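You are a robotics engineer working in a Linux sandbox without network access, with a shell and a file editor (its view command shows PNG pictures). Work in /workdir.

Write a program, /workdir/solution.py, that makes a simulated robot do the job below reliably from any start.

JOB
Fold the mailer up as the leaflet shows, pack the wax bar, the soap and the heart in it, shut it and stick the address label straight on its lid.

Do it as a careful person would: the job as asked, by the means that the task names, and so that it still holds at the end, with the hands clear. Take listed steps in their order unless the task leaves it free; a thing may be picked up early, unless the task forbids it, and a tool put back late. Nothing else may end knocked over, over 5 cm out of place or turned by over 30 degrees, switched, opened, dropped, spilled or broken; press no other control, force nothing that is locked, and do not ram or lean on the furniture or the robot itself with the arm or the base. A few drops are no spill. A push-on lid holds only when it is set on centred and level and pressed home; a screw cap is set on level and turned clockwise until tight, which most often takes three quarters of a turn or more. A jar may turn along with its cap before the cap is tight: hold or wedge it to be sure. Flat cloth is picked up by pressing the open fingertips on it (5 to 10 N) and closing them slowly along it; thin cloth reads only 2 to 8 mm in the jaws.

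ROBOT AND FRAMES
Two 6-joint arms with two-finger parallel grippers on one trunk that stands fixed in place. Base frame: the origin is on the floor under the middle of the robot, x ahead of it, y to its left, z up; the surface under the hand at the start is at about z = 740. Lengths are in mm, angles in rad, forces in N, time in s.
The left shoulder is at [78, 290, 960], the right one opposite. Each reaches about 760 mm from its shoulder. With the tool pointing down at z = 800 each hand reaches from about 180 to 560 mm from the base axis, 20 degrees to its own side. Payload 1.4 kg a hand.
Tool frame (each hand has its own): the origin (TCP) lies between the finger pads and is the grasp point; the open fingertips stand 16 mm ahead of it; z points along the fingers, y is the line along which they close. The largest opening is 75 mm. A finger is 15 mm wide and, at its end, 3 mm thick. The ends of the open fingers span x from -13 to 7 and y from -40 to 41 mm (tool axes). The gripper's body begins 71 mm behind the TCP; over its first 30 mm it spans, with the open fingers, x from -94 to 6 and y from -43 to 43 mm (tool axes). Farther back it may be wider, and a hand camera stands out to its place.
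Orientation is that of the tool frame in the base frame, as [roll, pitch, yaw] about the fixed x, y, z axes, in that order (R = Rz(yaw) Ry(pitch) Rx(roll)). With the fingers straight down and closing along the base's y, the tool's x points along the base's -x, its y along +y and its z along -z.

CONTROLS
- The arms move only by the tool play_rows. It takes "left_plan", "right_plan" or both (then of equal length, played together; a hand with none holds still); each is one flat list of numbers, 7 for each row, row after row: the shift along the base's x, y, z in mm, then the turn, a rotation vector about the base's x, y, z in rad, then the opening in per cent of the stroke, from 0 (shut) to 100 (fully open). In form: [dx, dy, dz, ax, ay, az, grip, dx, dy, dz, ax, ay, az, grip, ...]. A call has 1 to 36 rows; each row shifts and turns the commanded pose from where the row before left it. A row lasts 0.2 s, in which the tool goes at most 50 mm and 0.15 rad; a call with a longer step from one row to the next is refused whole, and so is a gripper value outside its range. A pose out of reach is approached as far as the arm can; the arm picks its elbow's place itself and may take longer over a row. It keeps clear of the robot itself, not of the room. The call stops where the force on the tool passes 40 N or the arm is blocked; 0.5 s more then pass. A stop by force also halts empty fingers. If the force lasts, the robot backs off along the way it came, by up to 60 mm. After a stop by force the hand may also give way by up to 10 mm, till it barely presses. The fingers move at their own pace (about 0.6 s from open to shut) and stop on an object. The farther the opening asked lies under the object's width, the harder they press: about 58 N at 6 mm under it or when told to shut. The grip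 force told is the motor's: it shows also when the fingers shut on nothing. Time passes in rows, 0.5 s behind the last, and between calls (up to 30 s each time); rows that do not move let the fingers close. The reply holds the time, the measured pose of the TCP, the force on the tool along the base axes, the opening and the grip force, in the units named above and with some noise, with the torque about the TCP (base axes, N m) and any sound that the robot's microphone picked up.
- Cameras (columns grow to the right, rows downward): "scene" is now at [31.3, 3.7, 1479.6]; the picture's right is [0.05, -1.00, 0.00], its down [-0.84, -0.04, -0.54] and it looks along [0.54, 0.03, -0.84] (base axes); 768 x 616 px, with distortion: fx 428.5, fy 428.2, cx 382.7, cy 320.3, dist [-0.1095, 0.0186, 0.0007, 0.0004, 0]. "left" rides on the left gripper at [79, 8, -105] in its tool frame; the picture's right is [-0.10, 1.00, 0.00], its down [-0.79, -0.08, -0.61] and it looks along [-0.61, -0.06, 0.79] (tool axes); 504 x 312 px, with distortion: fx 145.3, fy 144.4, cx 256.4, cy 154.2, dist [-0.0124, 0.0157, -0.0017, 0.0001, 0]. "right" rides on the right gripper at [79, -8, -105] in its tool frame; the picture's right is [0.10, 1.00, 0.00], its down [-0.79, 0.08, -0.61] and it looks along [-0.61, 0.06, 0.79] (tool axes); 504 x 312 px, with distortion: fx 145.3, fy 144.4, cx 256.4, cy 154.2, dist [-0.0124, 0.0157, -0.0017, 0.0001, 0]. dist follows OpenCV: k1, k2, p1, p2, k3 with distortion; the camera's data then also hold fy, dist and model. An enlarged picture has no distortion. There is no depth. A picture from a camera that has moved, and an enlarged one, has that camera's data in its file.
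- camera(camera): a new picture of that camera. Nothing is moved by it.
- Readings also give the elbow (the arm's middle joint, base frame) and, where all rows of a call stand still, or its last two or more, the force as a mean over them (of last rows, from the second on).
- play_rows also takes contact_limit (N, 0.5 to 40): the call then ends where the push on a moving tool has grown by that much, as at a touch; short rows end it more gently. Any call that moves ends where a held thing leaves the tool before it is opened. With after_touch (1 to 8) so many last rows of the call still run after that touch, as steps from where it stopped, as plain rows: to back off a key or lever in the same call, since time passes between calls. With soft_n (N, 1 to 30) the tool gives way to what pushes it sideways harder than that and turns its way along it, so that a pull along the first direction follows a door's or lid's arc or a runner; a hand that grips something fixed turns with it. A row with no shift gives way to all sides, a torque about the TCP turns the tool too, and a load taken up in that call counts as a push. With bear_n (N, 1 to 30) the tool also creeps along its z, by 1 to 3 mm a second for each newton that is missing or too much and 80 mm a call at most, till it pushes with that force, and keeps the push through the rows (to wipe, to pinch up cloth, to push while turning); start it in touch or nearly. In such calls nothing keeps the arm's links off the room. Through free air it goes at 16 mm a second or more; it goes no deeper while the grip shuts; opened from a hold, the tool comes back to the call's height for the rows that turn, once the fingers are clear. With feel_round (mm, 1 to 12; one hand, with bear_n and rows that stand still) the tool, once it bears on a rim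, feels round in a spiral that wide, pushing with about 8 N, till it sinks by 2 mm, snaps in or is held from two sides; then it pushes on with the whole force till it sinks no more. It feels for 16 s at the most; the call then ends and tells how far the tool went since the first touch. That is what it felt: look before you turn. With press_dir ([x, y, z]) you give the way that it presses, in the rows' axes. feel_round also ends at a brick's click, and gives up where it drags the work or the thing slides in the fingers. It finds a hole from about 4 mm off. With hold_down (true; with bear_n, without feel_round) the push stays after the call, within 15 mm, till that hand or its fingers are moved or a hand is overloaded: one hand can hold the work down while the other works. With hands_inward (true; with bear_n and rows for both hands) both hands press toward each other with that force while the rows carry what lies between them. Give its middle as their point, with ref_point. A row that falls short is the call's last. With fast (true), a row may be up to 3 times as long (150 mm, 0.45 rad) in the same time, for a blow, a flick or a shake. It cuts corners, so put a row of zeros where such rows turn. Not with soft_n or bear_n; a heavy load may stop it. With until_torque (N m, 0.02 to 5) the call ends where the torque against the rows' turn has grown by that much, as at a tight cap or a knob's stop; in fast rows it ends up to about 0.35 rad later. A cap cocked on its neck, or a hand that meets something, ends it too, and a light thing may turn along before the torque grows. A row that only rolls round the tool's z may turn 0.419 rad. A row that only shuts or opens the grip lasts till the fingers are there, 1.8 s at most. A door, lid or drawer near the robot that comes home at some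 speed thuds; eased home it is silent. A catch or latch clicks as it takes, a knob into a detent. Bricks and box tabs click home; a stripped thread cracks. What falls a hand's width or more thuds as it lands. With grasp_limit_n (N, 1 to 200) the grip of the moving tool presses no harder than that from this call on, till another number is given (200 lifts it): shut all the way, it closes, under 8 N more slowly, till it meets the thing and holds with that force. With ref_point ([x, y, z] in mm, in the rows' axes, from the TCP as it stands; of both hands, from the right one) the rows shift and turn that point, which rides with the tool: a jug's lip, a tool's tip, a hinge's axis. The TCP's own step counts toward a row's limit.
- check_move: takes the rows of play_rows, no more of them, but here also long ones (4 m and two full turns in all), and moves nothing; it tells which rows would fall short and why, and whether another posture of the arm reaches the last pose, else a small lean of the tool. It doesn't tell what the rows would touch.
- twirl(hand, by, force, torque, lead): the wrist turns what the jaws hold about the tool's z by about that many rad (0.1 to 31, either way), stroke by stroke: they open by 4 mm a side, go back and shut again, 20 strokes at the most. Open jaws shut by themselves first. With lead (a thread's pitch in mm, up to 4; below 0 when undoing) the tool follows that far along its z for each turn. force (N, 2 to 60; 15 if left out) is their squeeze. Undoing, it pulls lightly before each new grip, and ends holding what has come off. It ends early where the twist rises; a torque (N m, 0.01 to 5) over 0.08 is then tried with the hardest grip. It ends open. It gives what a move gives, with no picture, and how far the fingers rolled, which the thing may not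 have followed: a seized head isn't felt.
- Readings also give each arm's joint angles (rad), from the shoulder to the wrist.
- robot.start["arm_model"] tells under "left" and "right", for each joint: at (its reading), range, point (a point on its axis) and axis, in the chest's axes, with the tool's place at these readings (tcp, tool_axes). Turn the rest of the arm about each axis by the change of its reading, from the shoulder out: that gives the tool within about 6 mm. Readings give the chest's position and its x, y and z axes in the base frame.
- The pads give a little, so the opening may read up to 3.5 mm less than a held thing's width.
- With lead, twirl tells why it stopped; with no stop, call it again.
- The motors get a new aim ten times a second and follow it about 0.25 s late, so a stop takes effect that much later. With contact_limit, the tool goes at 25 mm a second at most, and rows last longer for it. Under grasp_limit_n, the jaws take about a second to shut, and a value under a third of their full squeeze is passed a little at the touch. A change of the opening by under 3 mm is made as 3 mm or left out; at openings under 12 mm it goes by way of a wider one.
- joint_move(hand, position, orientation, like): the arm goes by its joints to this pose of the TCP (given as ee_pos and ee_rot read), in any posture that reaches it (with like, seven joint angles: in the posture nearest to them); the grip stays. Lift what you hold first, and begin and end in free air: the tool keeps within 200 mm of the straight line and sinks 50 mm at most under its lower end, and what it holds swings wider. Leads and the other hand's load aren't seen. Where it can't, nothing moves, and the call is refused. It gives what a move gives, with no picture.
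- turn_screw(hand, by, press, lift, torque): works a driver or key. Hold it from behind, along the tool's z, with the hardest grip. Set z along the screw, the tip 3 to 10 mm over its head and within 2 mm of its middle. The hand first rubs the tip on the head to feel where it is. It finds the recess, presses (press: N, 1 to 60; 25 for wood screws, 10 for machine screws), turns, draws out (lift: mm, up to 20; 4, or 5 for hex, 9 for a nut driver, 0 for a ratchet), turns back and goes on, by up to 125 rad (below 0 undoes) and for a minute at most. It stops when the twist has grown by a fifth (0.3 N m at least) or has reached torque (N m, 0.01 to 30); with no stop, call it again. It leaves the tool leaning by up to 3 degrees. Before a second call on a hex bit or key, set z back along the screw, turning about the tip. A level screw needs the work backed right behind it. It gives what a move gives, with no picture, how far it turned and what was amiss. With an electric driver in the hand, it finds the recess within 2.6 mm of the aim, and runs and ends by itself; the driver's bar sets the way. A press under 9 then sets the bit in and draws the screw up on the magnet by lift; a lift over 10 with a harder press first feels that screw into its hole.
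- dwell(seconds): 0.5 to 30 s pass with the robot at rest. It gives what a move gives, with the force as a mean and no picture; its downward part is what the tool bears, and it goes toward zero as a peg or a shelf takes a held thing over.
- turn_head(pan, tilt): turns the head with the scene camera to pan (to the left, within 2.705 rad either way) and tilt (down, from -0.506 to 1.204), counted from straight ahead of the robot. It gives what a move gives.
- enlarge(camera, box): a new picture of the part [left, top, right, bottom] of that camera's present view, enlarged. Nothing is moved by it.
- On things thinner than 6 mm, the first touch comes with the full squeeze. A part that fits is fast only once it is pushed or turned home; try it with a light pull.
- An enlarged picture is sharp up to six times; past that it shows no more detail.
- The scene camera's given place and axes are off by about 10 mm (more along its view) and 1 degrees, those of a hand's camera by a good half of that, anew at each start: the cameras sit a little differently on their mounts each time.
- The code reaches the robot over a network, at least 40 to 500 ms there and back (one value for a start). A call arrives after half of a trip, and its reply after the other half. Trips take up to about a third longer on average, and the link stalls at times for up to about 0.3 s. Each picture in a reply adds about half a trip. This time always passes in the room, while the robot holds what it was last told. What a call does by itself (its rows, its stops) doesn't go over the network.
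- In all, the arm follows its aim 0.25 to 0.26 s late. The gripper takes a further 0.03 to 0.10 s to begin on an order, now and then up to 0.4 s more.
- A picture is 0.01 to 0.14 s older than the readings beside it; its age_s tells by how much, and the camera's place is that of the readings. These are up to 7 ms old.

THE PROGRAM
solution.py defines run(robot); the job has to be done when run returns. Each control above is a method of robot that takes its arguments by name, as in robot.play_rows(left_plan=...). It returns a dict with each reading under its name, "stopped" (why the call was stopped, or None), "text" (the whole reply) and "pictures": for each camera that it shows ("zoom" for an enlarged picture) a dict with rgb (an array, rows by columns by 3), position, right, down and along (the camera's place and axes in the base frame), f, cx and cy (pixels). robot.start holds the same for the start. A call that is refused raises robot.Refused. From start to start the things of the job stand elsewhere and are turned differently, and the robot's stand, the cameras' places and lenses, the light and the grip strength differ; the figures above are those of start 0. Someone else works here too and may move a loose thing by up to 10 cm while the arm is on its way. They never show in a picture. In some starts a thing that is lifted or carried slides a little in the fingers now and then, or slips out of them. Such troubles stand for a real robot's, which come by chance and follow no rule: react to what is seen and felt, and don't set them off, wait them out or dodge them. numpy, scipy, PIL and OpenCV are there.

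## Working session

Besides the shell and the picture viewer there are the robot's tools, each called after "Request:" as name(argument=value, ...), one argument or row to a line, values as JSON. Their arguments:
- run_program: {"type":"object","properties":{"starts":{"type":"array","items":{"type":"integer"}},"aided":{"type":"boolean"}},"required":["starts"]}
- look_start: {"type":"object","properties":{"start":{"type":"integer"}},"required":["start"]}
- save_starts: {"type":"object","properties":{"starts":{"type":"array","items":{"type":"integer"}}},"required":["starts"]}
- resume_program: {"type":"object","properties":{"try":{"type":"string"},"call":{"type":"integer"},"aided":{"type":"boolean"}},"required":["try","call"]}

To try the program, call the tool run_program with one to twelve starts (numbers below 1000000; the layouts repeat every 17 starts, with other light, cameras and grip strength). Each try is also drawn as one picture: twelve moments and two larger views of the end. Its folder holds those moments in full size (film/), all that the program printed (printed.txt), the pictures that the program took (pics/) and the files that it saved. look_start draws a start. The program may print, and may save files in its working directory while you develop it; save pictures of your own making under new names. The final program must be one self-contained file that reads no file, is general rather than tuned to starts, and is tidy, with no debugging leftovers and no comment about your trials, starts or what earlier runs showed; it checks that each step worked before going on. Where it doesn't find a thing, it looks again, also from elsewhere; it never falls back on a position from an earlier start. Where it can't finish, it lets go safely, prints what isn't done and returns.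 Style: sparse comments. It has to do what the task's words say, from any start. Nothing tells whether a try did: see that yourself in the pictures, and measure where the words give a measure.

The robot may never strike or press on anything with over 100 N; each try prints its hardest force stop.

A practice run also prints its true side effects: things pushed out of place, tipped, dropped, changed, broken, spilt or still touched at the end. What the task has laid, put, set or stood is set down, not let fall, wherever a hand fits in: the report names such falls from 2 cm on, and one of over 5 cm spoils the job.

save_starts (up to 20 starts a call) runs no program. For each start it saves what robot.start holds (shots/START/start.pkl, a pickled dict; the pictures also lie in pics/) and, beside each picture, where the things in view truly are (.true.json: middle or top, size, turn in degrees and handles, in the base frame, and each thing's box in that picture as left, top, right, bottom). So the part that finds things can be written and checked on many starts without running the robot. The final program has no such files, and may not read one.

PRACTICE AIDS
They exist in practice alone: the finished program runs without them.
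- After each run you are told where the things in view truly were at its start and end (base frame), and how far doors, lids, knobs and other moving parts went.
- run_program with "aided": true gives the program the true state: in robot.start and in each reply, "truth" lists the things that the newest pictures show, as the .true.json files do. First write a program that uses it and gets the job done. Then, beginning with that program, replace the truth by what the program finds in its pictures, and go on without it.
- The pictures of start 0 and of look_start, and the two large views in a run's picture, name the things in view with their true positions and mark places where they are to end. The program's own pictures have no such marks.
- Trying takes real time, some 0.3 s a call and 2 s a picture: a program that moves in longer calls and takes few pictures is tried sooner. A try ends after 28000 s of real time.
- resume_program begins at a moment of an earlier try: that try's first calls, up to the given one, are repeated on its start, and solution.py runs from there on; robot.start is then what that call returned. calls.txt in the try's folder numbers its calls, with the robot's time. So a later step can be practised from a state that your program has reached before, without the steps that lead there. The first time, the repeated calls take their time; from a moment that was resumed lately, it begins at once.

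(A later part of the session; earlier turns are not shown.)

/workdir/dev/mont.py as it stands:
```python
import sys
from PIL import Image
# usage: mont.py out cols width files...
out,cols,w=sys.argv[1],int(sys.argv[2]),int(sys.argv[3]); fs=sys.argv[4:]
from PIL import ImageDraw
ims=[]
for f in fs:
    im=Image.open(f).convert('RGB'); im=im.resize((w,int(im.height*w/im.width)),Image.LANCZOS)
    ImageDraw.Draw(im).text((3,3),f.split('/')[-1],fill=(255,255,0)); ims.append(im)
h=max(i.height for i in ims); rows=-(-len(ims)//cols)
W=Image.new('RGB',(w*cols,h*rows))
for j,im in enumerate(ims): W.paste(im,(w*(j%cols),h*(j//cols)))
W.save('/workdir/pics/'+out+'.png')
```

View /workdir/pics/a.png

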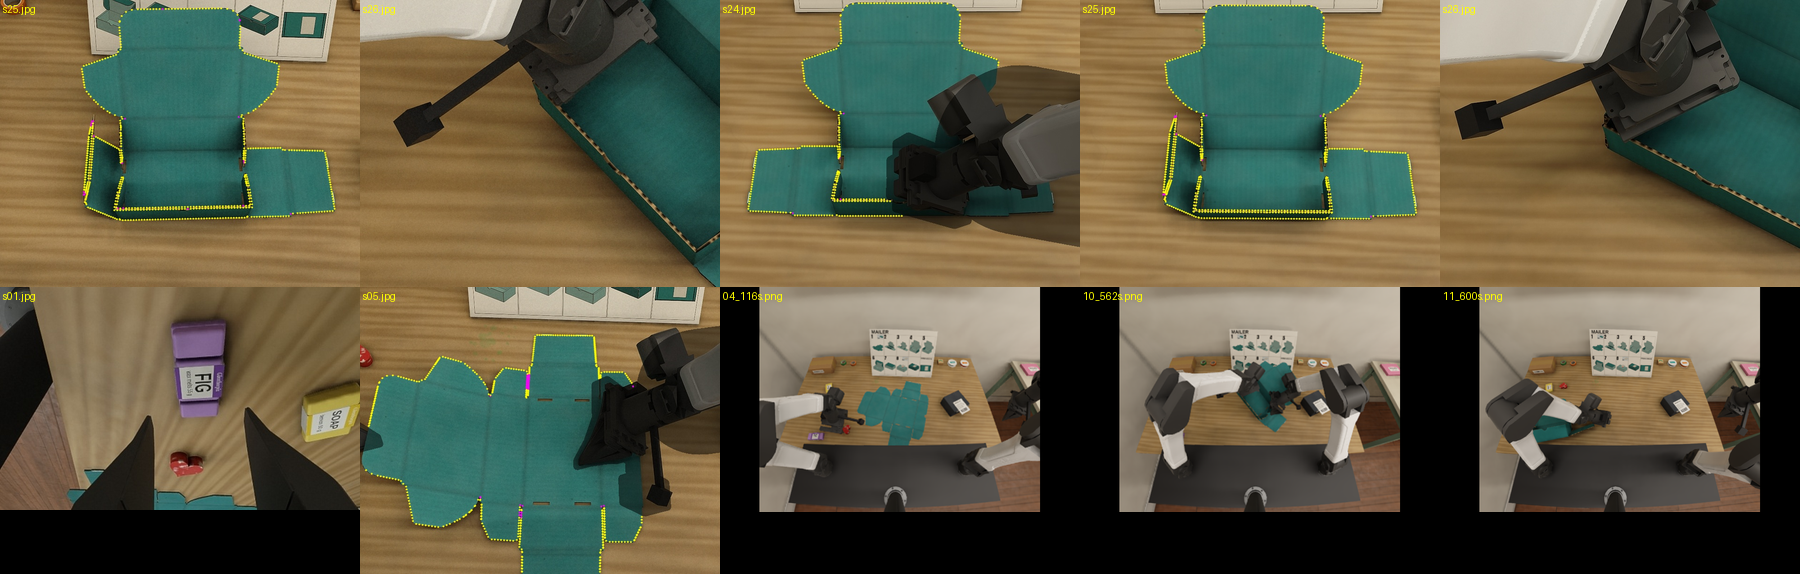

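```bash
cd /workdir && wc -l src/*.py dev/dev.py && cat dev/b.sh dev/full.py dev/m.sh dev/l.sh && cat dev/dev.py
```

```text
  136 src/bench.py
   10 src/blank.py
   51 src/calib.py
  189 src/fold.py
  195 src/goods.py
  102 src/kin.py
  127 src/label.py
  144 src/main.py
  140 src/model.py
  247 src/rig.py
   65 src/shut.py
  124 src/slide.py
  145 src/track.py
  161 src/vis0.py
  113 dev/dev.py
 1949 total
#!/bin/bash
cd /workdir; cat $(cat dev/order.txt) dev/dev.py "$@" > solution.py; python3 -m py_compile solution.py
def run(robot): drive(robot)
#!/bin/bash
# compact logs of the last n runs (or given dirs); optional grep pattern in $G
cd /workdir; if [[ $1 =~ ^[0-9]{1,2}$ ]]; then ds=$(ls -d runs/* | tail -$1); else ds=$(ls -d runs/$1*); fi
for d in $ds; do echo "## $d"; sed -E "s/ [LR]?(front|back|frontE|backE|outer|top|inner)=(89|90)(\.[0-9])?\b//g; s/'//g; s/np.float64//g; s/array//g; s/  +/ /g" $d/log.txt | grep -E "${G:-.}" | cut -c1-${W:-170}; done
#!/bin/bash
# last run: log + montage of snaps.  l.sh cols width [glob]
cd /workdir; d=$(ls -d runs/* | tail -1); echo $d; sed -E "s/ [LR](frontE|backE|outer|top|inner)=90.0//g; s/'//g" $d/log.txt | cut -c1-230; ls $d/s*.jpg >/dev/null 2>&1 && python3 dev/mont.py a ${1:-4} ${2:-400} $d/${3:-s*}.jpg

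import os, sys, pickle, traceback
np.set_printoptions(precision=1, suppress=True, linewidth=200)
LOG = open('log.txt', 'w')
def log(*a):
    print(*[round(float(v), 2) if isinstance(v, (float, np.floating)) else v for v in a], file=LOG, flush=True)

class Spy:
    def __init__(s, robot, n=0):
        s._r = robot; s.n = n; s.truth = robot.start.get('truth'); s.start = robot.start; s.Refused = robot.Refused; s.t = 0
    def __getattr__(s, k):
        f = getattr(s._r, k)
        def g(**kw):
            s.n += 1
            r = f(**kw)
            if r.get('truth'): s.truth = r['truth']
            s.t = r.get('time_s', s.t)
            if r.get('stopped'): log('   STOP', s.n, r['stopped'][:150])
            if k == 'play_rows':
                for l in r['text'].split('\n'):
                    if not l.startswith(('time_s', 'left_', 'right_', 'chest', 'head pan', 'left joints', 'right joints', 'stopped', 'stops so far')): log('   TEXT', s.n, l[:170])
            return r
        return g

def _pack(o):
    if isinstance(o, Spy): return ('@robot',)
    if type(o) is globals().get(type(o).__name__) and type(o).__module__ == __name__ and hasattr(o, '__dict__'):
        return ('@obj', type(o).__name__, {k: _pack(v) for k, v in o.__dict__.items()})
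    if isinstance(o, dict): return {k: _pack(v) for k, v in o.items() if k not in ('pictures',)}
    if isinstance(o, list): return [_pack(v) for v in o]
    return o
def _unpack(o, robot):
    if isinstance(o, tuple) and len(o) and isinstance(o[0], str) and o[0] == '@robot': return robot
    if isinstance(o, tuple) and len(o) and isinstance(o[0], str) and o[0] == '@obj':
        x = object.__new__(globals()[o[1]]); x.__dict__.update({k: _unpack(v, robot) for k, v in o[2].items()}); return x
    if isinstance(o, dict): return {k: _unpack(v, robot) for k, v in o.items()}
    if isinstance(o, list): return [_unpack(v, robot) for v in o]
    return o
def checkpoint(name, state, spy):
    log('CHECKPOINT', name, 'call', spy.n, 't', spy.t)
    pickle.dump((spy.n, _pack(state)), open(f'cp_{name}.pkl', 'wb'))
def restore(path, robot):
    n, st = pickle.load(open('/workdir/runs/' + path, 'rb')); spy = Spy(robot, n)
    return _unpack(st, spy), spy
_last = {}
def angles(spy):
    now = {t['name'].replace('mailer ', '').replace('left ', 'L').replace('right ', 'R').replace(' wall', '').replace(' ear', 'E').replace('wall ',''): round(t['now']) for t in spy.truth or [] if 'now' in t}
    now |= {'@': (*[round(c) for c in t['centre']], round(t['yaw']), t['tilt']) for t in spy.truth or [] if t['name'] == 'mailer'}
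    out = ' '.join(f'{k}={v}' for k, v in now.items() if (v != _last.get(k) if k == '@' else abs(v - _last.get(k, 0)) > 1))
    _last.update({k: v for k, v in now.items() if k == '@' or abs(v - _last.get(k, 0)) > 1})
    return [out]
def show(rig, tag, B=None, hands=HANDS):
    Bi = inv(B) if B is not None else np.eye(4)
    log(rig.robot.n, tag, *[f"{h[0].upper()}{apply(Bi, rig.tip(h))} e{Bi[:3,:3]@(rig.tip(h)-rig.way[h].t[:3,3])} f{Bi[:3,:3]@rig.force(h)} g{rig.width(h)}" for h in hands])
def brief(m):
    return f"[{m.place[0,3]:.1f} {m.place[1,3]:.1f} {yaw_of(m.place):.1f}] "+' '.join(f"{k.replace('left ','L').replace('right ','R').replace(' ear','E')}={v:.1f}" for k,v in m.angle.items() if abs(v)>0.05)
_k = [0]
def snap(rig, p, rad=200, tag=''):
    v = rig.close_up(np.asarray(p, float), rad); log(rig.robot.n, '  snap', _k[0], tag, *angles(rig.robot)); cv2.imwrite(f's{_k[0]:02d}.jpg', v.rgb[..., ::-1]); _k[0] += 1
    return v
def hsnap(rig, h, box=None):
    v = rig.hand_view(h, box); log(rig.robot.n, '  hsnap', _k[0], *angles(rig.robot)); cv2.imwrite(f's{_k[0]:02d}.jpg', v.rgb[..., ::-1]); _k[0] += 1
    return v
def overlay(view, m, hidden=None):
    im = view.rgb.copy()
    e = Edges(view, m, PANELS, np.zeros((view.h, view.w), np.float32) if hidden is None else hidden)
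    if hidden is not None: im[hidden > .5] //= 2
    for p, ev in zip(e.uv, e.evidence()): cv2.circle(im, tuple(np.int32(p * 8)), 12, (255, 255, 0) if ev > .5 else (255, 0, 255), -1, cv2.LINE_AA, 3)
    return im
def keep(im):
    cv2.imwrite(f's{_k[0]:02d}.jpg', im[..., ::-1]); _k[0] += 1
def S(b, tag, p=(0, 20, 50), rad=230):
    show(b.rig, tag, b.mailer.place); snap(b.rig, apply(b.mailer.place, p), rad)
def recentre(b):
    rig=b.rig; d=np.append(np.mean([a.x[6:8] for a in rig.arm.values()],0),0)
    for h,a in rig.arm.items(): a.x[6:9]-=d; rig.way[h]=Way(shifted(rig.way[h].t,-d),rig.way[h].gap,rig.way[h].force)
    rig.scene.pose=shifted(rig.scene.pose,-d); rig.scene_fix=inv(rig.scene.given)@rig.scene.pose; b.mailer.place=shifted(b.mailer.place,-d)
def P(b,tag):
    out=[]
    for p in ((0,70,50),(0,-62,40),(95*b.side,0,60)): b.rig.close_up(apply(b.mailer.place,p),25); out+=angles(b.rig.robot)
    show(b.rig,tag+' '+' '.join(out),b.mailer.place)
DEEP=False
def Q(b,tag,p=None,hands=None):
    b.rig.close_up(apply(b.mailer.place,(92*b.side,0,50) if p is None else p),25)
    show(b.rig,tag+' '+angles(b.rig.robot)[0],b.mailer.place,hands or [b.worker])
def resync(b):
    rig=b.rig; rig.reply=rig.robot.start
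    for h in HANDS:
        t=rig.sent[h]; off=np.linalg.norm(rig.reading(h)[:3,3]-t[:3,3])
        rig.heard(rig.robot.joint_move(hand=h,position=[float(v) for v in t[:3,3]],orientation=[float(v) for v in Rotation.from_matrix(t[:3,:3]).as_euler('xyz')]))
        log('resync',h,off,np.linalg.norm(rig.reading(h)[:3,3]-t[:3,3]))
    b.look()
def LS(b,place,tag,hand=True):
    snap(b.rig,b.rig.tip(R)+(20,0,0),110); show(b.rig,tag+' '+str([(t['centre'],t['yaw'],t['tilt'],t['foot_top_z']) for t in b.rig.robot.truth if t['name']=='address label']),place,[R])
    if hand: hsnap(b.rig,R,[150,90,360,220])
def parked(b):
    rig=b.rig; rig.reply=rig.robot.start
    for h in HANDS: rig.rest(h,0)
    resync(b)
SHUT={'lid':91,'tuck':88,'back':90,'front':90,'left wing':89,'right wing':89}
def drive(robot, cp=None, first=None, last=None, prep=None):
    names=[f.__name__ for _,f in STEPS]
    if cp: 
        (b,),robot=restore(cp,robot); resync(b)
        if prep: prep(b)
    else:
        robot=Spy(robot); b=survey(Rig(robot)); checkpoint('survey',[b],robot)
    try:
        for _,f in STEPS[names.index(first) if first else 0:names.index(last)+1 if last else None]:
            log('====',f.__name__); f(b); checkpoint(f.__name__,[b],robot)
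    except Exception as e:
        log('FAILED',traceback.format_exc()[-700:])
    log(b.rig.sounds)
```

```bash
cd /workdir && cat src/rig.py src/bench.py src/main.py
```

```text
# Hand poses are those of the fingertips' end, 16 mm ahead of the TCP.
TIP = pose((0, 0, 16.0))
DEG = math.pi / 180
PARK = {h: pose((240, 450 * SIDE[h], 960), turn(Z, 35 * SIDE[h]) @ DOWN) for h in HANDS}


class GiveUp(Exception):
    pass


def frame(z, y):
    z = unit(z)
    y = unit(y - z * np.dot(y, z))
    return np.column_stack([np.cross(y, z), y, z])


def blend(a, b, s):
    return pose(a[:3, 3] * (1 - s) + b[:3, 3] * s, rot(rotvec(b[:3, :3] @ a[:3, :3].T) * s) @ a[:3, :3])


def shifted(t, d):
    return pose(t[:3, 3] + d, t[:3, :3])


class Arm:
    """One arm's true kinematics: joint offsets, sag, the base's and the camera's mounting."""

    SPREAD = vec(1, 2, 2, 5, 2, 1.5, 25, 6, 10, 1, 1, 1, 5, 5, 5, 0.7, 0.7, 0.7, 0.1, 0.1, 0.3, 0.5)
    EXPECTED = np.concatenate([np.zeros(18), (0.03, -0.05, 0.5, 1.0)])

    def __init__(self, hand):
        self.hand = hand
        self.x = self.EXPECTED.copy()
        self.mount = None
        self.shots = []
        self.tip_ray = None

    def load(self, q):
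        t, p, a = chain(self.hand, q)
        masses = ((1.2, (p[1] + p[2]) / 2), (1.0, (p[2] + p[3]) / 2), (0.45, p[4]), (0.4, p[5]), (0.7, apply(t, (-40, 0, -90))))
        m, c = vec(*[m for m, _ in masses]), vec(*[c for _, c in masses])
        return vec(*[9.81e-3 * np.cross(m[j - 1:] @ (c[j - 1:] - p[j]), -Z) @ a[j] for j in range(1, 5)])

    def base(self, x):
        foot = pose((60, 300 * SIDE[self.hand], 919))
        return foot @ nudge(np.concatenate([x[6:9], x[9:12] * DEG])) @ inv(foot)

    def slack(self, x, load):
        return (x[:6] + np.concatenate([[0], x[18:22] * load, [0]])) * DEG

    def tip(self, q, x=None, load=None):
        x = self.x if x is None else x
        return self.base(x) @ chain(self.hand, q + self.slack(x, self.load(q) if load is None else load))[0] @ TIP

    def lens(self, x=None):
        x = self.x if x is None else x
        return self.mount @ nudge(np.concatenate([x[12:15], x[15:18] * DEG]))

    def joints(self, t):
        """Joint readings that put the fingertips at t, and the room left to the joints' limits."""
        q, room = solve_arm(self.hand, inv(self.base(self.x)) @ t @ inv(TIP))
        q = q - self.slack(self.x, self.load(q))
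        return q, min(room + 0.1 if room > -0.1 and q[2] > 0.25 else room, (q - Q_MIN).min(), (Q_MAX - q).min())

    def lever(self, q):
        """Joint torques in N m for each newton that the fingertips exert."""
        t, p, a = chain(self.hand, q)
        return np.cross(a, (t @ TIP)[:3, 3] - p) / 1000

    def fit(self):
        def error(x):
            lens, out = self.lens(x), [0.5 * (x - self.EXPECTED) / self.SPREAD]
            for q, load, seen, _ in self.shots:
                t, s = self.tip(q, x, load), seen @ inv(lens)
                out += [t[:3, 3] - s[:3, 3], cv2.Rodrigues(t[:3, :3] @ s[:3, :3].T)[0].ravel() * 3 / DEG]
            if self.tip_ray is not None:
                v = apply(inv(lens), (5.5, 0, 0))
                out.append((v[:2] - self.tip_ray * v[2]) * (3, 1))
            return np.concatenate(out)

        fit = optimize.least_squares(error, self.x, loss="soft_l1", x_scale=self.SPREAD, max_nfev=12)
        self.x = fit.x
        return np.linalg.norm(fit.fun[22:22 + 6 * len(self.shots)].reshape(-1, 6), axis=1)


class Way:
    """A point on a hand's path: the fingertips' pose, the gap of the jaws and the force to exert."""

    def __init__(self, t=None, gap=None, force=(0, 0, 0)):
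        self.t, self.gap, self.force = t, gap, np.asarray(force, float)

    def after(self, last):
        return Way(last.t if self.t is None else self.t, last.gap if self.gap is None else self.gap, self.force)


class Rig:
    """Moves both hands to true poses and takes pictures whose cameras are placed truly."""

    GAIN = vec(80, 80, 80, 10, 10, 10)
    FLEX = vec(0, 0.03, 0.03, 0.7, 0.9, 0.9) * DEG
    STICTION = vec(0.2, 0.3, 0.3, 0.22, 0.2, 0.2) * DEG

    def __init__(self, robot):
        self.robot = robot
        self.reply = robot.start
        self.arm = {h: Arm(h) for h in HANDS}
        self.way, self.sent, self.aim, self.lead = {}, {}, {}, {}
        self.scene_fix = np.eye(4)
        self.scene = None
        self.sounds = ""
        for h in HANDS:
            self.rest(h, self.width(h))
            self.arm[h].mount = inv(self.reading(h) @ TIP) @ View(robot.start["pictures"][h]).given

    def rest(self, hand, gap):
        self.way[hand], self.sent[hand] = Way(self.at(hand), gap), self.reading(hand)
        self.aim[hand], self.lead[hand] = self.joints(hand), np.zeros(6)

    def reading(self, hand):
        return pose(self.reply[hand + "_ee_pos"], Rotation.from_euler("xyz", self.reply[hand + "_ee_rot"]).as_matrix())

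    def joints(self, hand):
        return solve_arm(hand, self.reading(hand))[0]

    def at(self, hand):
        q = self.joints(hand)
        return self.arm[hand].tip(q - self.FLEX * self.GAIN * (self.aim.get(hand, q) - q))

    def tip(self, hand):
        return self.at(hand)[:3, 3]

    def width(self, hand):
        return self.reply[hand + "_grip_width"]

    def force(self, hand):
        """What the fingertips exert, from how far the joints trail their aim."""
        q = self.joints(hand)
        return np.linalg.lstsq(self.arm[hand].lever(q) / self.GAIN[:, None], self.aim[hand] - q, rcond=None)[0]

    def legs(self, paths):
        paths = {h: p if isinstance(p, list) else [p] for h, p in paths.items() if p is not None}
        here = {h: self.way[h] for h in paths}
        for i in range(max(map(len, paths.values()))):
            ways = {h: p[min(i, len(p) - 1)] for h, p in paths.items()}
            there = {h: (w if isinstance(w, Way) else Way(w)).after(here[h]) for h, w in ways.items()}
            yield here, there
            here = there

    def move(self, paths, step=30.0, **options):
        """Goes straight from point to point of each hand's path, by step mm a row. Tells whether it got to the end."""
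        rows = []
        for here, there in self.legs(paths):
            n = max(max(np.linalg.norm(b.t[:3, 3] - here[h].t[:3, 3]) / step, np.linalg.norm(b.force - here[h].force) / 3,
                        np.linalg.norm(rotvec(b.t[:3, :3] @ here[h].t[:3, :3].T)) / min(0.13, 0.03 + 0.007 * step))
                    for h, b in there.items())
            n = max(1, math.ceil(n - 1e-6))
            for s in np.arange(1, n + 1) / n:
                rows.append({h: Way(blend(here[h].t, b.t, s), here[h].gap * (1 - s) + b.gap * s, here[h].force * (1 - s) + b.force * s)
                             for h, b in there.items()})
        return self.play(rows, **options)

    def travel(self, paths, **options):
        """Goes through free air from point to point by the joints, so that every pose on the way can be reached."""
        rows = []
        for here, there in self.legs(paths):
            ends = {h: [np.clip(self.arm[h].joints(w[h].t)[0], Q_MIN + 0.02, Q_MAX - 0.02) for w in (here, there)] for h in here}
            n = math.ceil(max(np.abs((b - a) / (0.09, 0.1, 0.1, 0.12, 0.12, 0.13)).max() for a, b in ends.values()) + 1e-6)
            for s in np.arange(1, n + 1) / n:
                rows.append({h: Way(self.arm[h].tip(a + (b - a) * s), there[h].gap) for h, (a, b) in ends.items()})
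        return self.play(rows, **options)

    def play(self, rows, holding=False, **options):
        """Plays the rows. Card that yields in the jaws is told as a loss too: that ends the rows only when holding."""
        hands, steps = list(rows[0]), []
        sent, aim, lead = dict(self.sent), dict(self.aim), dict(self.lead)
        for number, row in enumerate(rows):
            last, d = dict(sent), {}
            for h, way in row.items():
                q = self.arm[h].joints(way.t)[0]
                q = q + self.arm[h].lever(q) @ way.force * (1 / self.GAIN + self.FLEX)
                q = np.clip(q, Q_MIN + 0.015, Q_MAX - 0.015)
                aim[h], lead[h] = q, np.clip(lead[h] + 2 * (q - aim[h]), -self.STICTION, self.STICTION)
                sent[h] = chain(h, q + lead[h])[0]
                d[h] = np.concatenate([sent[h][:3, 3] - last[h][:3, 3], rotvec(sent[h][:3, :3] @ last[h][:3, :3].T)])
            n = math.ceil(max(max(np.linalg.norm(v[:3]) / 49, np.linalg.norm(v[3:]) / 0.147, 1e-3) for v in d.values()))
            steps += [(number, {h: (d[h] / n, row[h], blend(last[h], sent[h], (k + 1) / n), aim[h], lead[h]) for h in hands}) for k in range(n)]
        for i in range(0, len(steps), 36):
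            numbers, part = zip(*steps[i:i + 36])
            plans = {h + "_plan": [float(v) for s in part for v in (*s[h][0], np.clip(s[h][1].gap / 0.75, 0, 100))] for h in hands}
            self.heard(self.robot.play_rows(**plans, **options))
            for h in hands:
                _, self.way[h], self.sent[h], self.aim[h], self.lead[h] = part[-1][h]
            stopped = self.reply["stopped"] or ""
            if stopped or "out of reach" in self.reply["text"]:
                for h in hands:
                    self.rest(h, self.way[h].gap)
                at = re.search(r"in row (\d+)", stopped)
                if holding or not at or "left the tool" not in stopped:
                    return False
                return self.play(rows[numbers[min(int(at[1]), len(numbers)) - 1] + 1:] or rows[-1:], len(rows) == 1, **options)
        return True

    def settle(self, hand, target, within=1.0, axes=np.eye(3), tries=3):
        """Shifts the aim until the fingertips are at the target along the given axes."""
        for _ in range(tries):
            miss = (target - self.tip(hand)) @ axes.T @ axes
            if np.linalg.norm(miss) < within:
                break
            way = self.way[hand]
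            self.move({hand: Way(shifted(way.t, 0.8 * miss), force=way.force)})

    def heard(self, reply):
        self.reply = reply
        self.sounds += " ".join(s for s in reply["text"].split("\n") if "click" in s or "thud" in s)

    def grip(self, hand, gap, **options):
        self.move({hand: Way(gap=gap, force=self.way[hand].force)}, **options)

    def scene_view(self):
        self.scene = View(self.robot.camera(camera="scene")["pictures"]["scene"])
        self.scene.pose = self.scene.given @ self.scene_fix
        return self.scene

    def close_up(self, point, radius):
        s = self.scene
        uv = s.project(point)
        half = radius * s.f[0] / np.linalg.norm(point - s.pose[:3, 3]) * vec(1, s.h / s.w)
        box = np.clip(np.concatenate([uv - half, uv + half]), 0, (s.w, s.h, s.w, s.h))
        view = View(self.robot.enlarge(camera="scene", box=[int(v) for v in box])["pictures"]["zoom"])
        view.pose = s.pose
        return view

    def hand_view(self, hand, box=None):
        if box is None:
            view = View(self.robot.camera(camera=hand)["pictures"][hand])
        else:
            view = View(self.robot.enlarge(camera=hand, box=box)["pictures"]["zoom"])
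        view.pose = self.at(hand) @ self.arm[hand].lens()
        return view

    def look_at(self, point):
        d = point - vec(30, 0, 1480)
        pan, tilt = math.atan2(d[1], d[0]), math.atan2(-d[2], math.hypot(d[0], d[1]))
        self.heard(self.robot.turn_head(pan=pan, tilt=min(tilt, 1.2)))
        return self.scene_view()


def backed(t, back, up=0.0):
    return shifted(t @ pose((0, 0, -back)), up * Z)


def about(crease, angle):
    return crease @ pose((0, 0, 0), turn(Y, -angle)) @ inv(crease)


def curve(x, table):
    values = np.array(list(table.values()), float)
    return np.apply_along_axis(lambda column: np.interp(x, list(table), column), 0, values)


class Bench:
    """The mailer as last seen, and the hands' ways told in its coordinates. With side -1, left and right are swapped."""

    def __init__(self, rig, mailer, edge):
        self.rig, self.mailer, self.edge = rig, mailer, edge
        self.turn_to(R)

    def turn_to(self, hand):
        self.worker, self.holder, self.side = hand, OTHER[hand], -SIDE[hand]

    def way(self, p, lean, force=(0, 0, 0), gap=0.0, off=(0, 0, 0)):
        s, place = self.side, self.mailer.place
        t = hand_pose(vec(s, 1, 1) * p, s * lean[0], lean[1], 90 + s * (lean[2] - 90))
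        return Way(place @ t @ pose(-vec(1, s, 1) * off), gap, place[:3, :3] @ (vec(s, 1, 1) * force))

    def name(self, part):
        return part if part in PANELS else self.worker + " " + part

    def on(self, part, p, angles=None):
        """The point p of the flat blank, and the part's inward normal, with the creases at these angles."""
        flip = vec(self.side, 1, 1)
        t = Mailer(np.eye(4), self.mailer.angle | {self.name(n): a for n, a in (angles or {}).items()}).poses()[self.name(part)]
        return flip * apply(t, flip * p), flip * t[:3, 2]

    def push(self, part, angles, p, lean, force=0.0, **more):
        """The fingertips at the point p of a part as it stands at these angles, pushing it on."""
        point, normal = self.on(part, p, angles)
        return self.way(point, lean, force * normal, **more)

    def fold(self, hand, ways, hold=4.0):
        """Pushes along the ways, adding force across the tool where the fingertips are pushed aside. Tells how far they fell short."""
        rig, extra = self.rig, np.zeros(3)
        for way in ways:
            rig.move({hand: Way(way.t, way.gap, way.force + extra)}, 6)
            miss, axis = way.t[:3, 3] - rig.tip(hand), way.t[:3, 2]
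            extra = 0.75 * extra + 0.06 * (miss - axis * (miss @ axis))
            extra *= min(1.0, 2.5 / np.linalg.norm(extra))
            if DEEP: rig.close_up(rig.tip(hand), 80); show(rig, 'fold ' + angles(rig.robot)[0], self.mailer.place, [hand])
        if hold:
            rig.heard(rig.robot.dwell(seconds=hold))
        return (way.t[:3, 3] - rig.tip(hand)) @ unit(way.force)

    def go(self, hand, way, load=0):
        """Takes the hand, with a load of that radius, through free air to the way, round the mailer, the other arm and what stands about."""
        rig, arm = self.rig, self.rig.arm[hand]
        other = Shape(rig.arm[OTHER[hand]], rig.at(OTHER[hand]), rig.width(OTHER[hand]))
        dots, gap = self.mailer.dots()[::2], max(way.gap, rig.way[hand].gap, rig.width(hand))
        dots = dots[dots[:, 2] > TABLE + 8] if (dots[:, 2] > TABLE + 8).any() else dots[:1]

        def room(q):
            shape = Shape(arm, arm.tip(q), gap)
            balls = shape.balls()
            low = balls[:, 2] - balls[:, 3] - TABLE
            stands = np.minimum(np.maximum(balls[:, 1] - balls[:, 3] + 260, low - 80), self.edge + 500 - balls[:, 0] - balls[:, 3])
            near = min(shape.distance(dots).min(), np.linalg.norm(dots - shape.t[:3, 3], axis=1).min() - load)
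            return vec(near, shape.apart(other) - 10, shape.off_trunk(), low.min() - 15, stands.min())

        start, end = (np.clip(arm.joints(t)[0], Q_MIN + 0.02, Q_MAX - 0.02) for t in (rig.way[hand].t, way.t))
        near = [np.minimum(room(q), 22) - 2 for q in (start, end)]
        dice, best = np.random.RandomState(0), (-1e9, None)
        for i in range(80):
            bend = dice.randn(2, 6) * 0.35 + dice.randn(6) * 0.5 + (0, -0.9, -0.6, 0.9, 0, 0)
            vias = start + (end - start) * np.sort(dice.rand(2, 1), 0) + bend * min(i * 0.03, 0.6)
            path = [start, *np.clip(vias, Q_MIN + 0.1, Q_MAX - 0.1), end] if i else [start, end]
            worst = 0.0
            for q in (a + (b - a) * s for a, b in zip(path, path[1:]) for s in np.linspace(1, 0, int(np.abs(b - a).max() * 10) + 2)[:-1]):
                wanted = np.minimum(np.minimum(*[n + 25 * np.abs(q - e).max() for n, e in zip(near, (start, end))]), 20)
                worst = min(worst, (room(q) - wanted).min())
                if worst <= best[0]:
                    break
            best = max(best, (worst, path), key=lambda b: b[0])
            if worst == 0:
                break
        if i: log('go', hand, i, best[0])
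        return rig.travel({hand: [Way(arm.tip(q), way.gap) for q in best[1][1:-1]] + [way]}, holding=load > 0)

    def press(self, hand, p, lean, force, gap=0.0):
        """Holds the mailer down at p with the shut fingers."""
        down = self.way(p, lean, gap=gap)
        self.go(hand, Way(backed(down.t, 20, 60), gap))
        self.rig.move({hand: backed(down.t, 6, 10)})
        self.rig.move({hand: [down, Way(force=-force * Z)]}, 8)

    def leave(self, hand, back=20, up=60, gap=None):
        rig = self.rig
        here = rig.at(hand)
        rig.way[hand] = Way(here, rig.way[hand].gap, rig.force(hand))
        rig.move({hand: [here, Way(gap=gap), backed(here, 12), backed(here, back), backed(here, back, up)]}, 25)

    def park(self, *hands):
        for hand in hands or HANDS:
            self.go(hand, Way(PARK[hand], 0))

    def look(self, *creases, radius=260):
        """Finds the mailer's place and the angles of the given creases, each within its range, anew."""
        rig = self.rig
        view = rig.close_up(apply(self.mailer.place, (0, 30, 60)), radius)
        hidden = arm_mask(view, shapes_now(rig))

        groups = [[self.name(n) for n in c[0].split("+")] for c in creases]

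        def fit(mailer):
            mailer = fit_mailer([(view, hidden)], mailer, [], (14, 8))[0]
            for i, (_, *angles) in enumerate(creases):
                mailer = scan_crease(view, hidden, mailer, groups[i], angles, sum(groups[i + 1:], []))
            return fit_mailer([(view, hidden)], mailer, sum(groups, []))

        best = fit(self.mailer)
        if best[1] < 0.7:
            best = max(best, fit(search_mailer(view, hidden, self.mailer)), key=lambda b: b[1])
        self.mailer, share = best
        log('look', share, brief(self.mailer), *angles(rig.robot)); keep(overlay(view, self.mailer, hidden))
        return self.mailer.angle

    def carry(self, hand, place, tilt=np.eye(4)):
        """Slides the mailer, held in the hand, to another place and tilts it there. Gives the hand's pose without the tilt."""
        rig, start = self.rig, self.mailer.place
        held = inv(start) @ rig.way[hand].t
        rig.move({hand: [blend(start, place, s) @ held for s in np.linspace(0, 1, 5)] + [place @ tilt @ held]}, 12)
        self.mailer = Mailer(place, self.mailer.angle)
        return place @ held


def survey(rig):
    """Finds the table and the blank, and fits the cameras and the arms to it."""
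    rig.travel({h: Way(PARK[h], 0) for h in HANDS})
    edge = find_table_edge(rig.look_at(vec(450, 0, TABLE)))
    for _ in range(3):
        blank = find_flat_blank([rig.scene_view()], OUTLINE)[0]
        view = rig.close_up(apply(blank, (0, 60, 0)), 340)
        if locate_camera(view, blank, OUTLINE, (30, 20, 12, 8, 5, 3, 3)) is None:
            continue
        rig.scene_fix = inv(view.given) @ view.pose
        if all(calibrate_arm(rig, h, blank) for h in HANDS) and lies_at(see_flat(rig), blank, 3):
            break
    else:
        raise GiveUp("the flat mailer is not to be made out")
    shift = -np.append(np.mean([arm.x[6:8] for arm in rig.arm.values()], 0), 0)
    for hand, arm in rig.arm.items():
        arm.x[6:9] += shift
        rig.way[hand] = Way(shifted(rig.way[hand].t, shift), 0)
    rig.scene.pose = shifted(rig.scene.pose, shift)
    rig.scene_fix = inv(rig.scene.given) @ rig.scene.pose
    log('survey', edge, shift, brief(Mailer(blank)))
    return Bench(rig, Mailer(shifted(blank, shift)), edge + shift[0])


def lies_at(mailer, place, within):
    return np.linalg.norm(mailer.place[:3, 3] - place[:3, 3]) < within and abs(wrap(yaw_of(mailer.place) - yaw_of(place))) < within / 2


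def back_wall(b):
    for _ in range(6):
        if b.mailer.angle["back"] < 10:
            b.mailer = slide_flat(b.rig, see_flat(b.rig), level(max(390, b.edge + 140), -10, 0), b.edge)
        raise_back(b)
        b.park()
        if b.look(("back", 0, 100), ("lid", -10, 20), ("tuck", -10, 20))["back"] > 68:
            return
    raise GiveUp("the back wall doesn't stay up")


def front_wall(b):
    for _ in range(3):
        raise_front(b)
        if b.mailer.angle["front"] > 68:
            return
    raise GiveUp("the front wall doesn't stay up")


def hold_at(b, place, x, press=8):
    hold_front(b, x)
    move_to(b, place, press)


def move_to(b, place, press=8):
    b.carry(b.holder, place)
    b.rig.move({b.holder: Way(force=-press * Z)})


def release(b):
    b.leave(b.holder, 30, 40, gap=36)
    b.park(b.holder)


def ears(b):
    for hand in (R, L):
        b.turn_to(hand)
        hold_at(b, level(400, 45, -90), -58)
        b.look(("front", 70, 100), ("back", 55, 95))
        fold_ears(b)
        if hand == L:
            b.carry(R, level(400, 0, -90))
        release(b)
        b.look(("front", 70, 100), ("back", 55, 95))


def left_wall(b):
    b.turn_to(L)
    hold_front(b, -20)
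    b.look(("front", 70, 100))
    raise_side(b)
    release(b)
    b.park(L)
    b.look(("outer", 20, 90), ("top+inner", 0, 70), ("front", 70, 100), ("back", 55, 95))
    press_ears(b)
    roll_side(b)
    seat_side(b)
    b.leave(R)
    b.park()
    b.look(("front", 70, 100), ("back", 55, 100))


def right_wall(b):
    b.turn_to(R)
    hold_at(b, level(400, 150, -90), -20)
    b.look()
    raise_side(b)
    b.park(R)
    move_to(b, level(400, 60, -90), 10)
    b.look(("outer", 20, 90), ("top+inner", 0, 70))
    roll_side(b)
    release(b)
    seat_side(b)
    b.park(R)
    b.look(("front", 70, 100), ("back", 55, 100))


def lid_flaps(b):
    b.turn_to(R)
    hold_at(b, level(435, 95, -90), -45, 10)
    b.look(("lid", -10, 10))
    fold_tuck(b)
    b.park(R)
    move_to(b, level(390, 50, -90), 10)
    b.look(("lid", -10, 30))
    fold_wing(b)
    b.park(R)
    b.look(("lid", -20, 30), ("wing", 40, 120))
    release(b)
    b.turn_to(L)
    hold_at(b, level(380, -45, -90), -45, 10)
    b.look(("lid", -20, 30))
    fold_wing(b)
    b.park(L)
    b.carry(R, level(395, 45, -60))
    release(b)
    b.look(("lid", -20, 30), ("wing", 40, 120), ("right wing", 40, 120))


def shut(b):
    b.turn_to(L)
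    b.mailer.angle["tuck"] = 40
    shut_lid(b)
    b.park()
    b.look()


def label(b):
    stick_label(b, take_label(b))


STEPS = (("moving the goods aside", clear_goods), ("the back wall", back_wall), ("the front wall", front_wall), ("the ears", ears),
         ("the left wall", left_wall), ("the right wall", right_wall), ("the lid's flaps", lid_flaps), ("packing", pack),
         ("shutting the lid", shut), ("the label", label))
```

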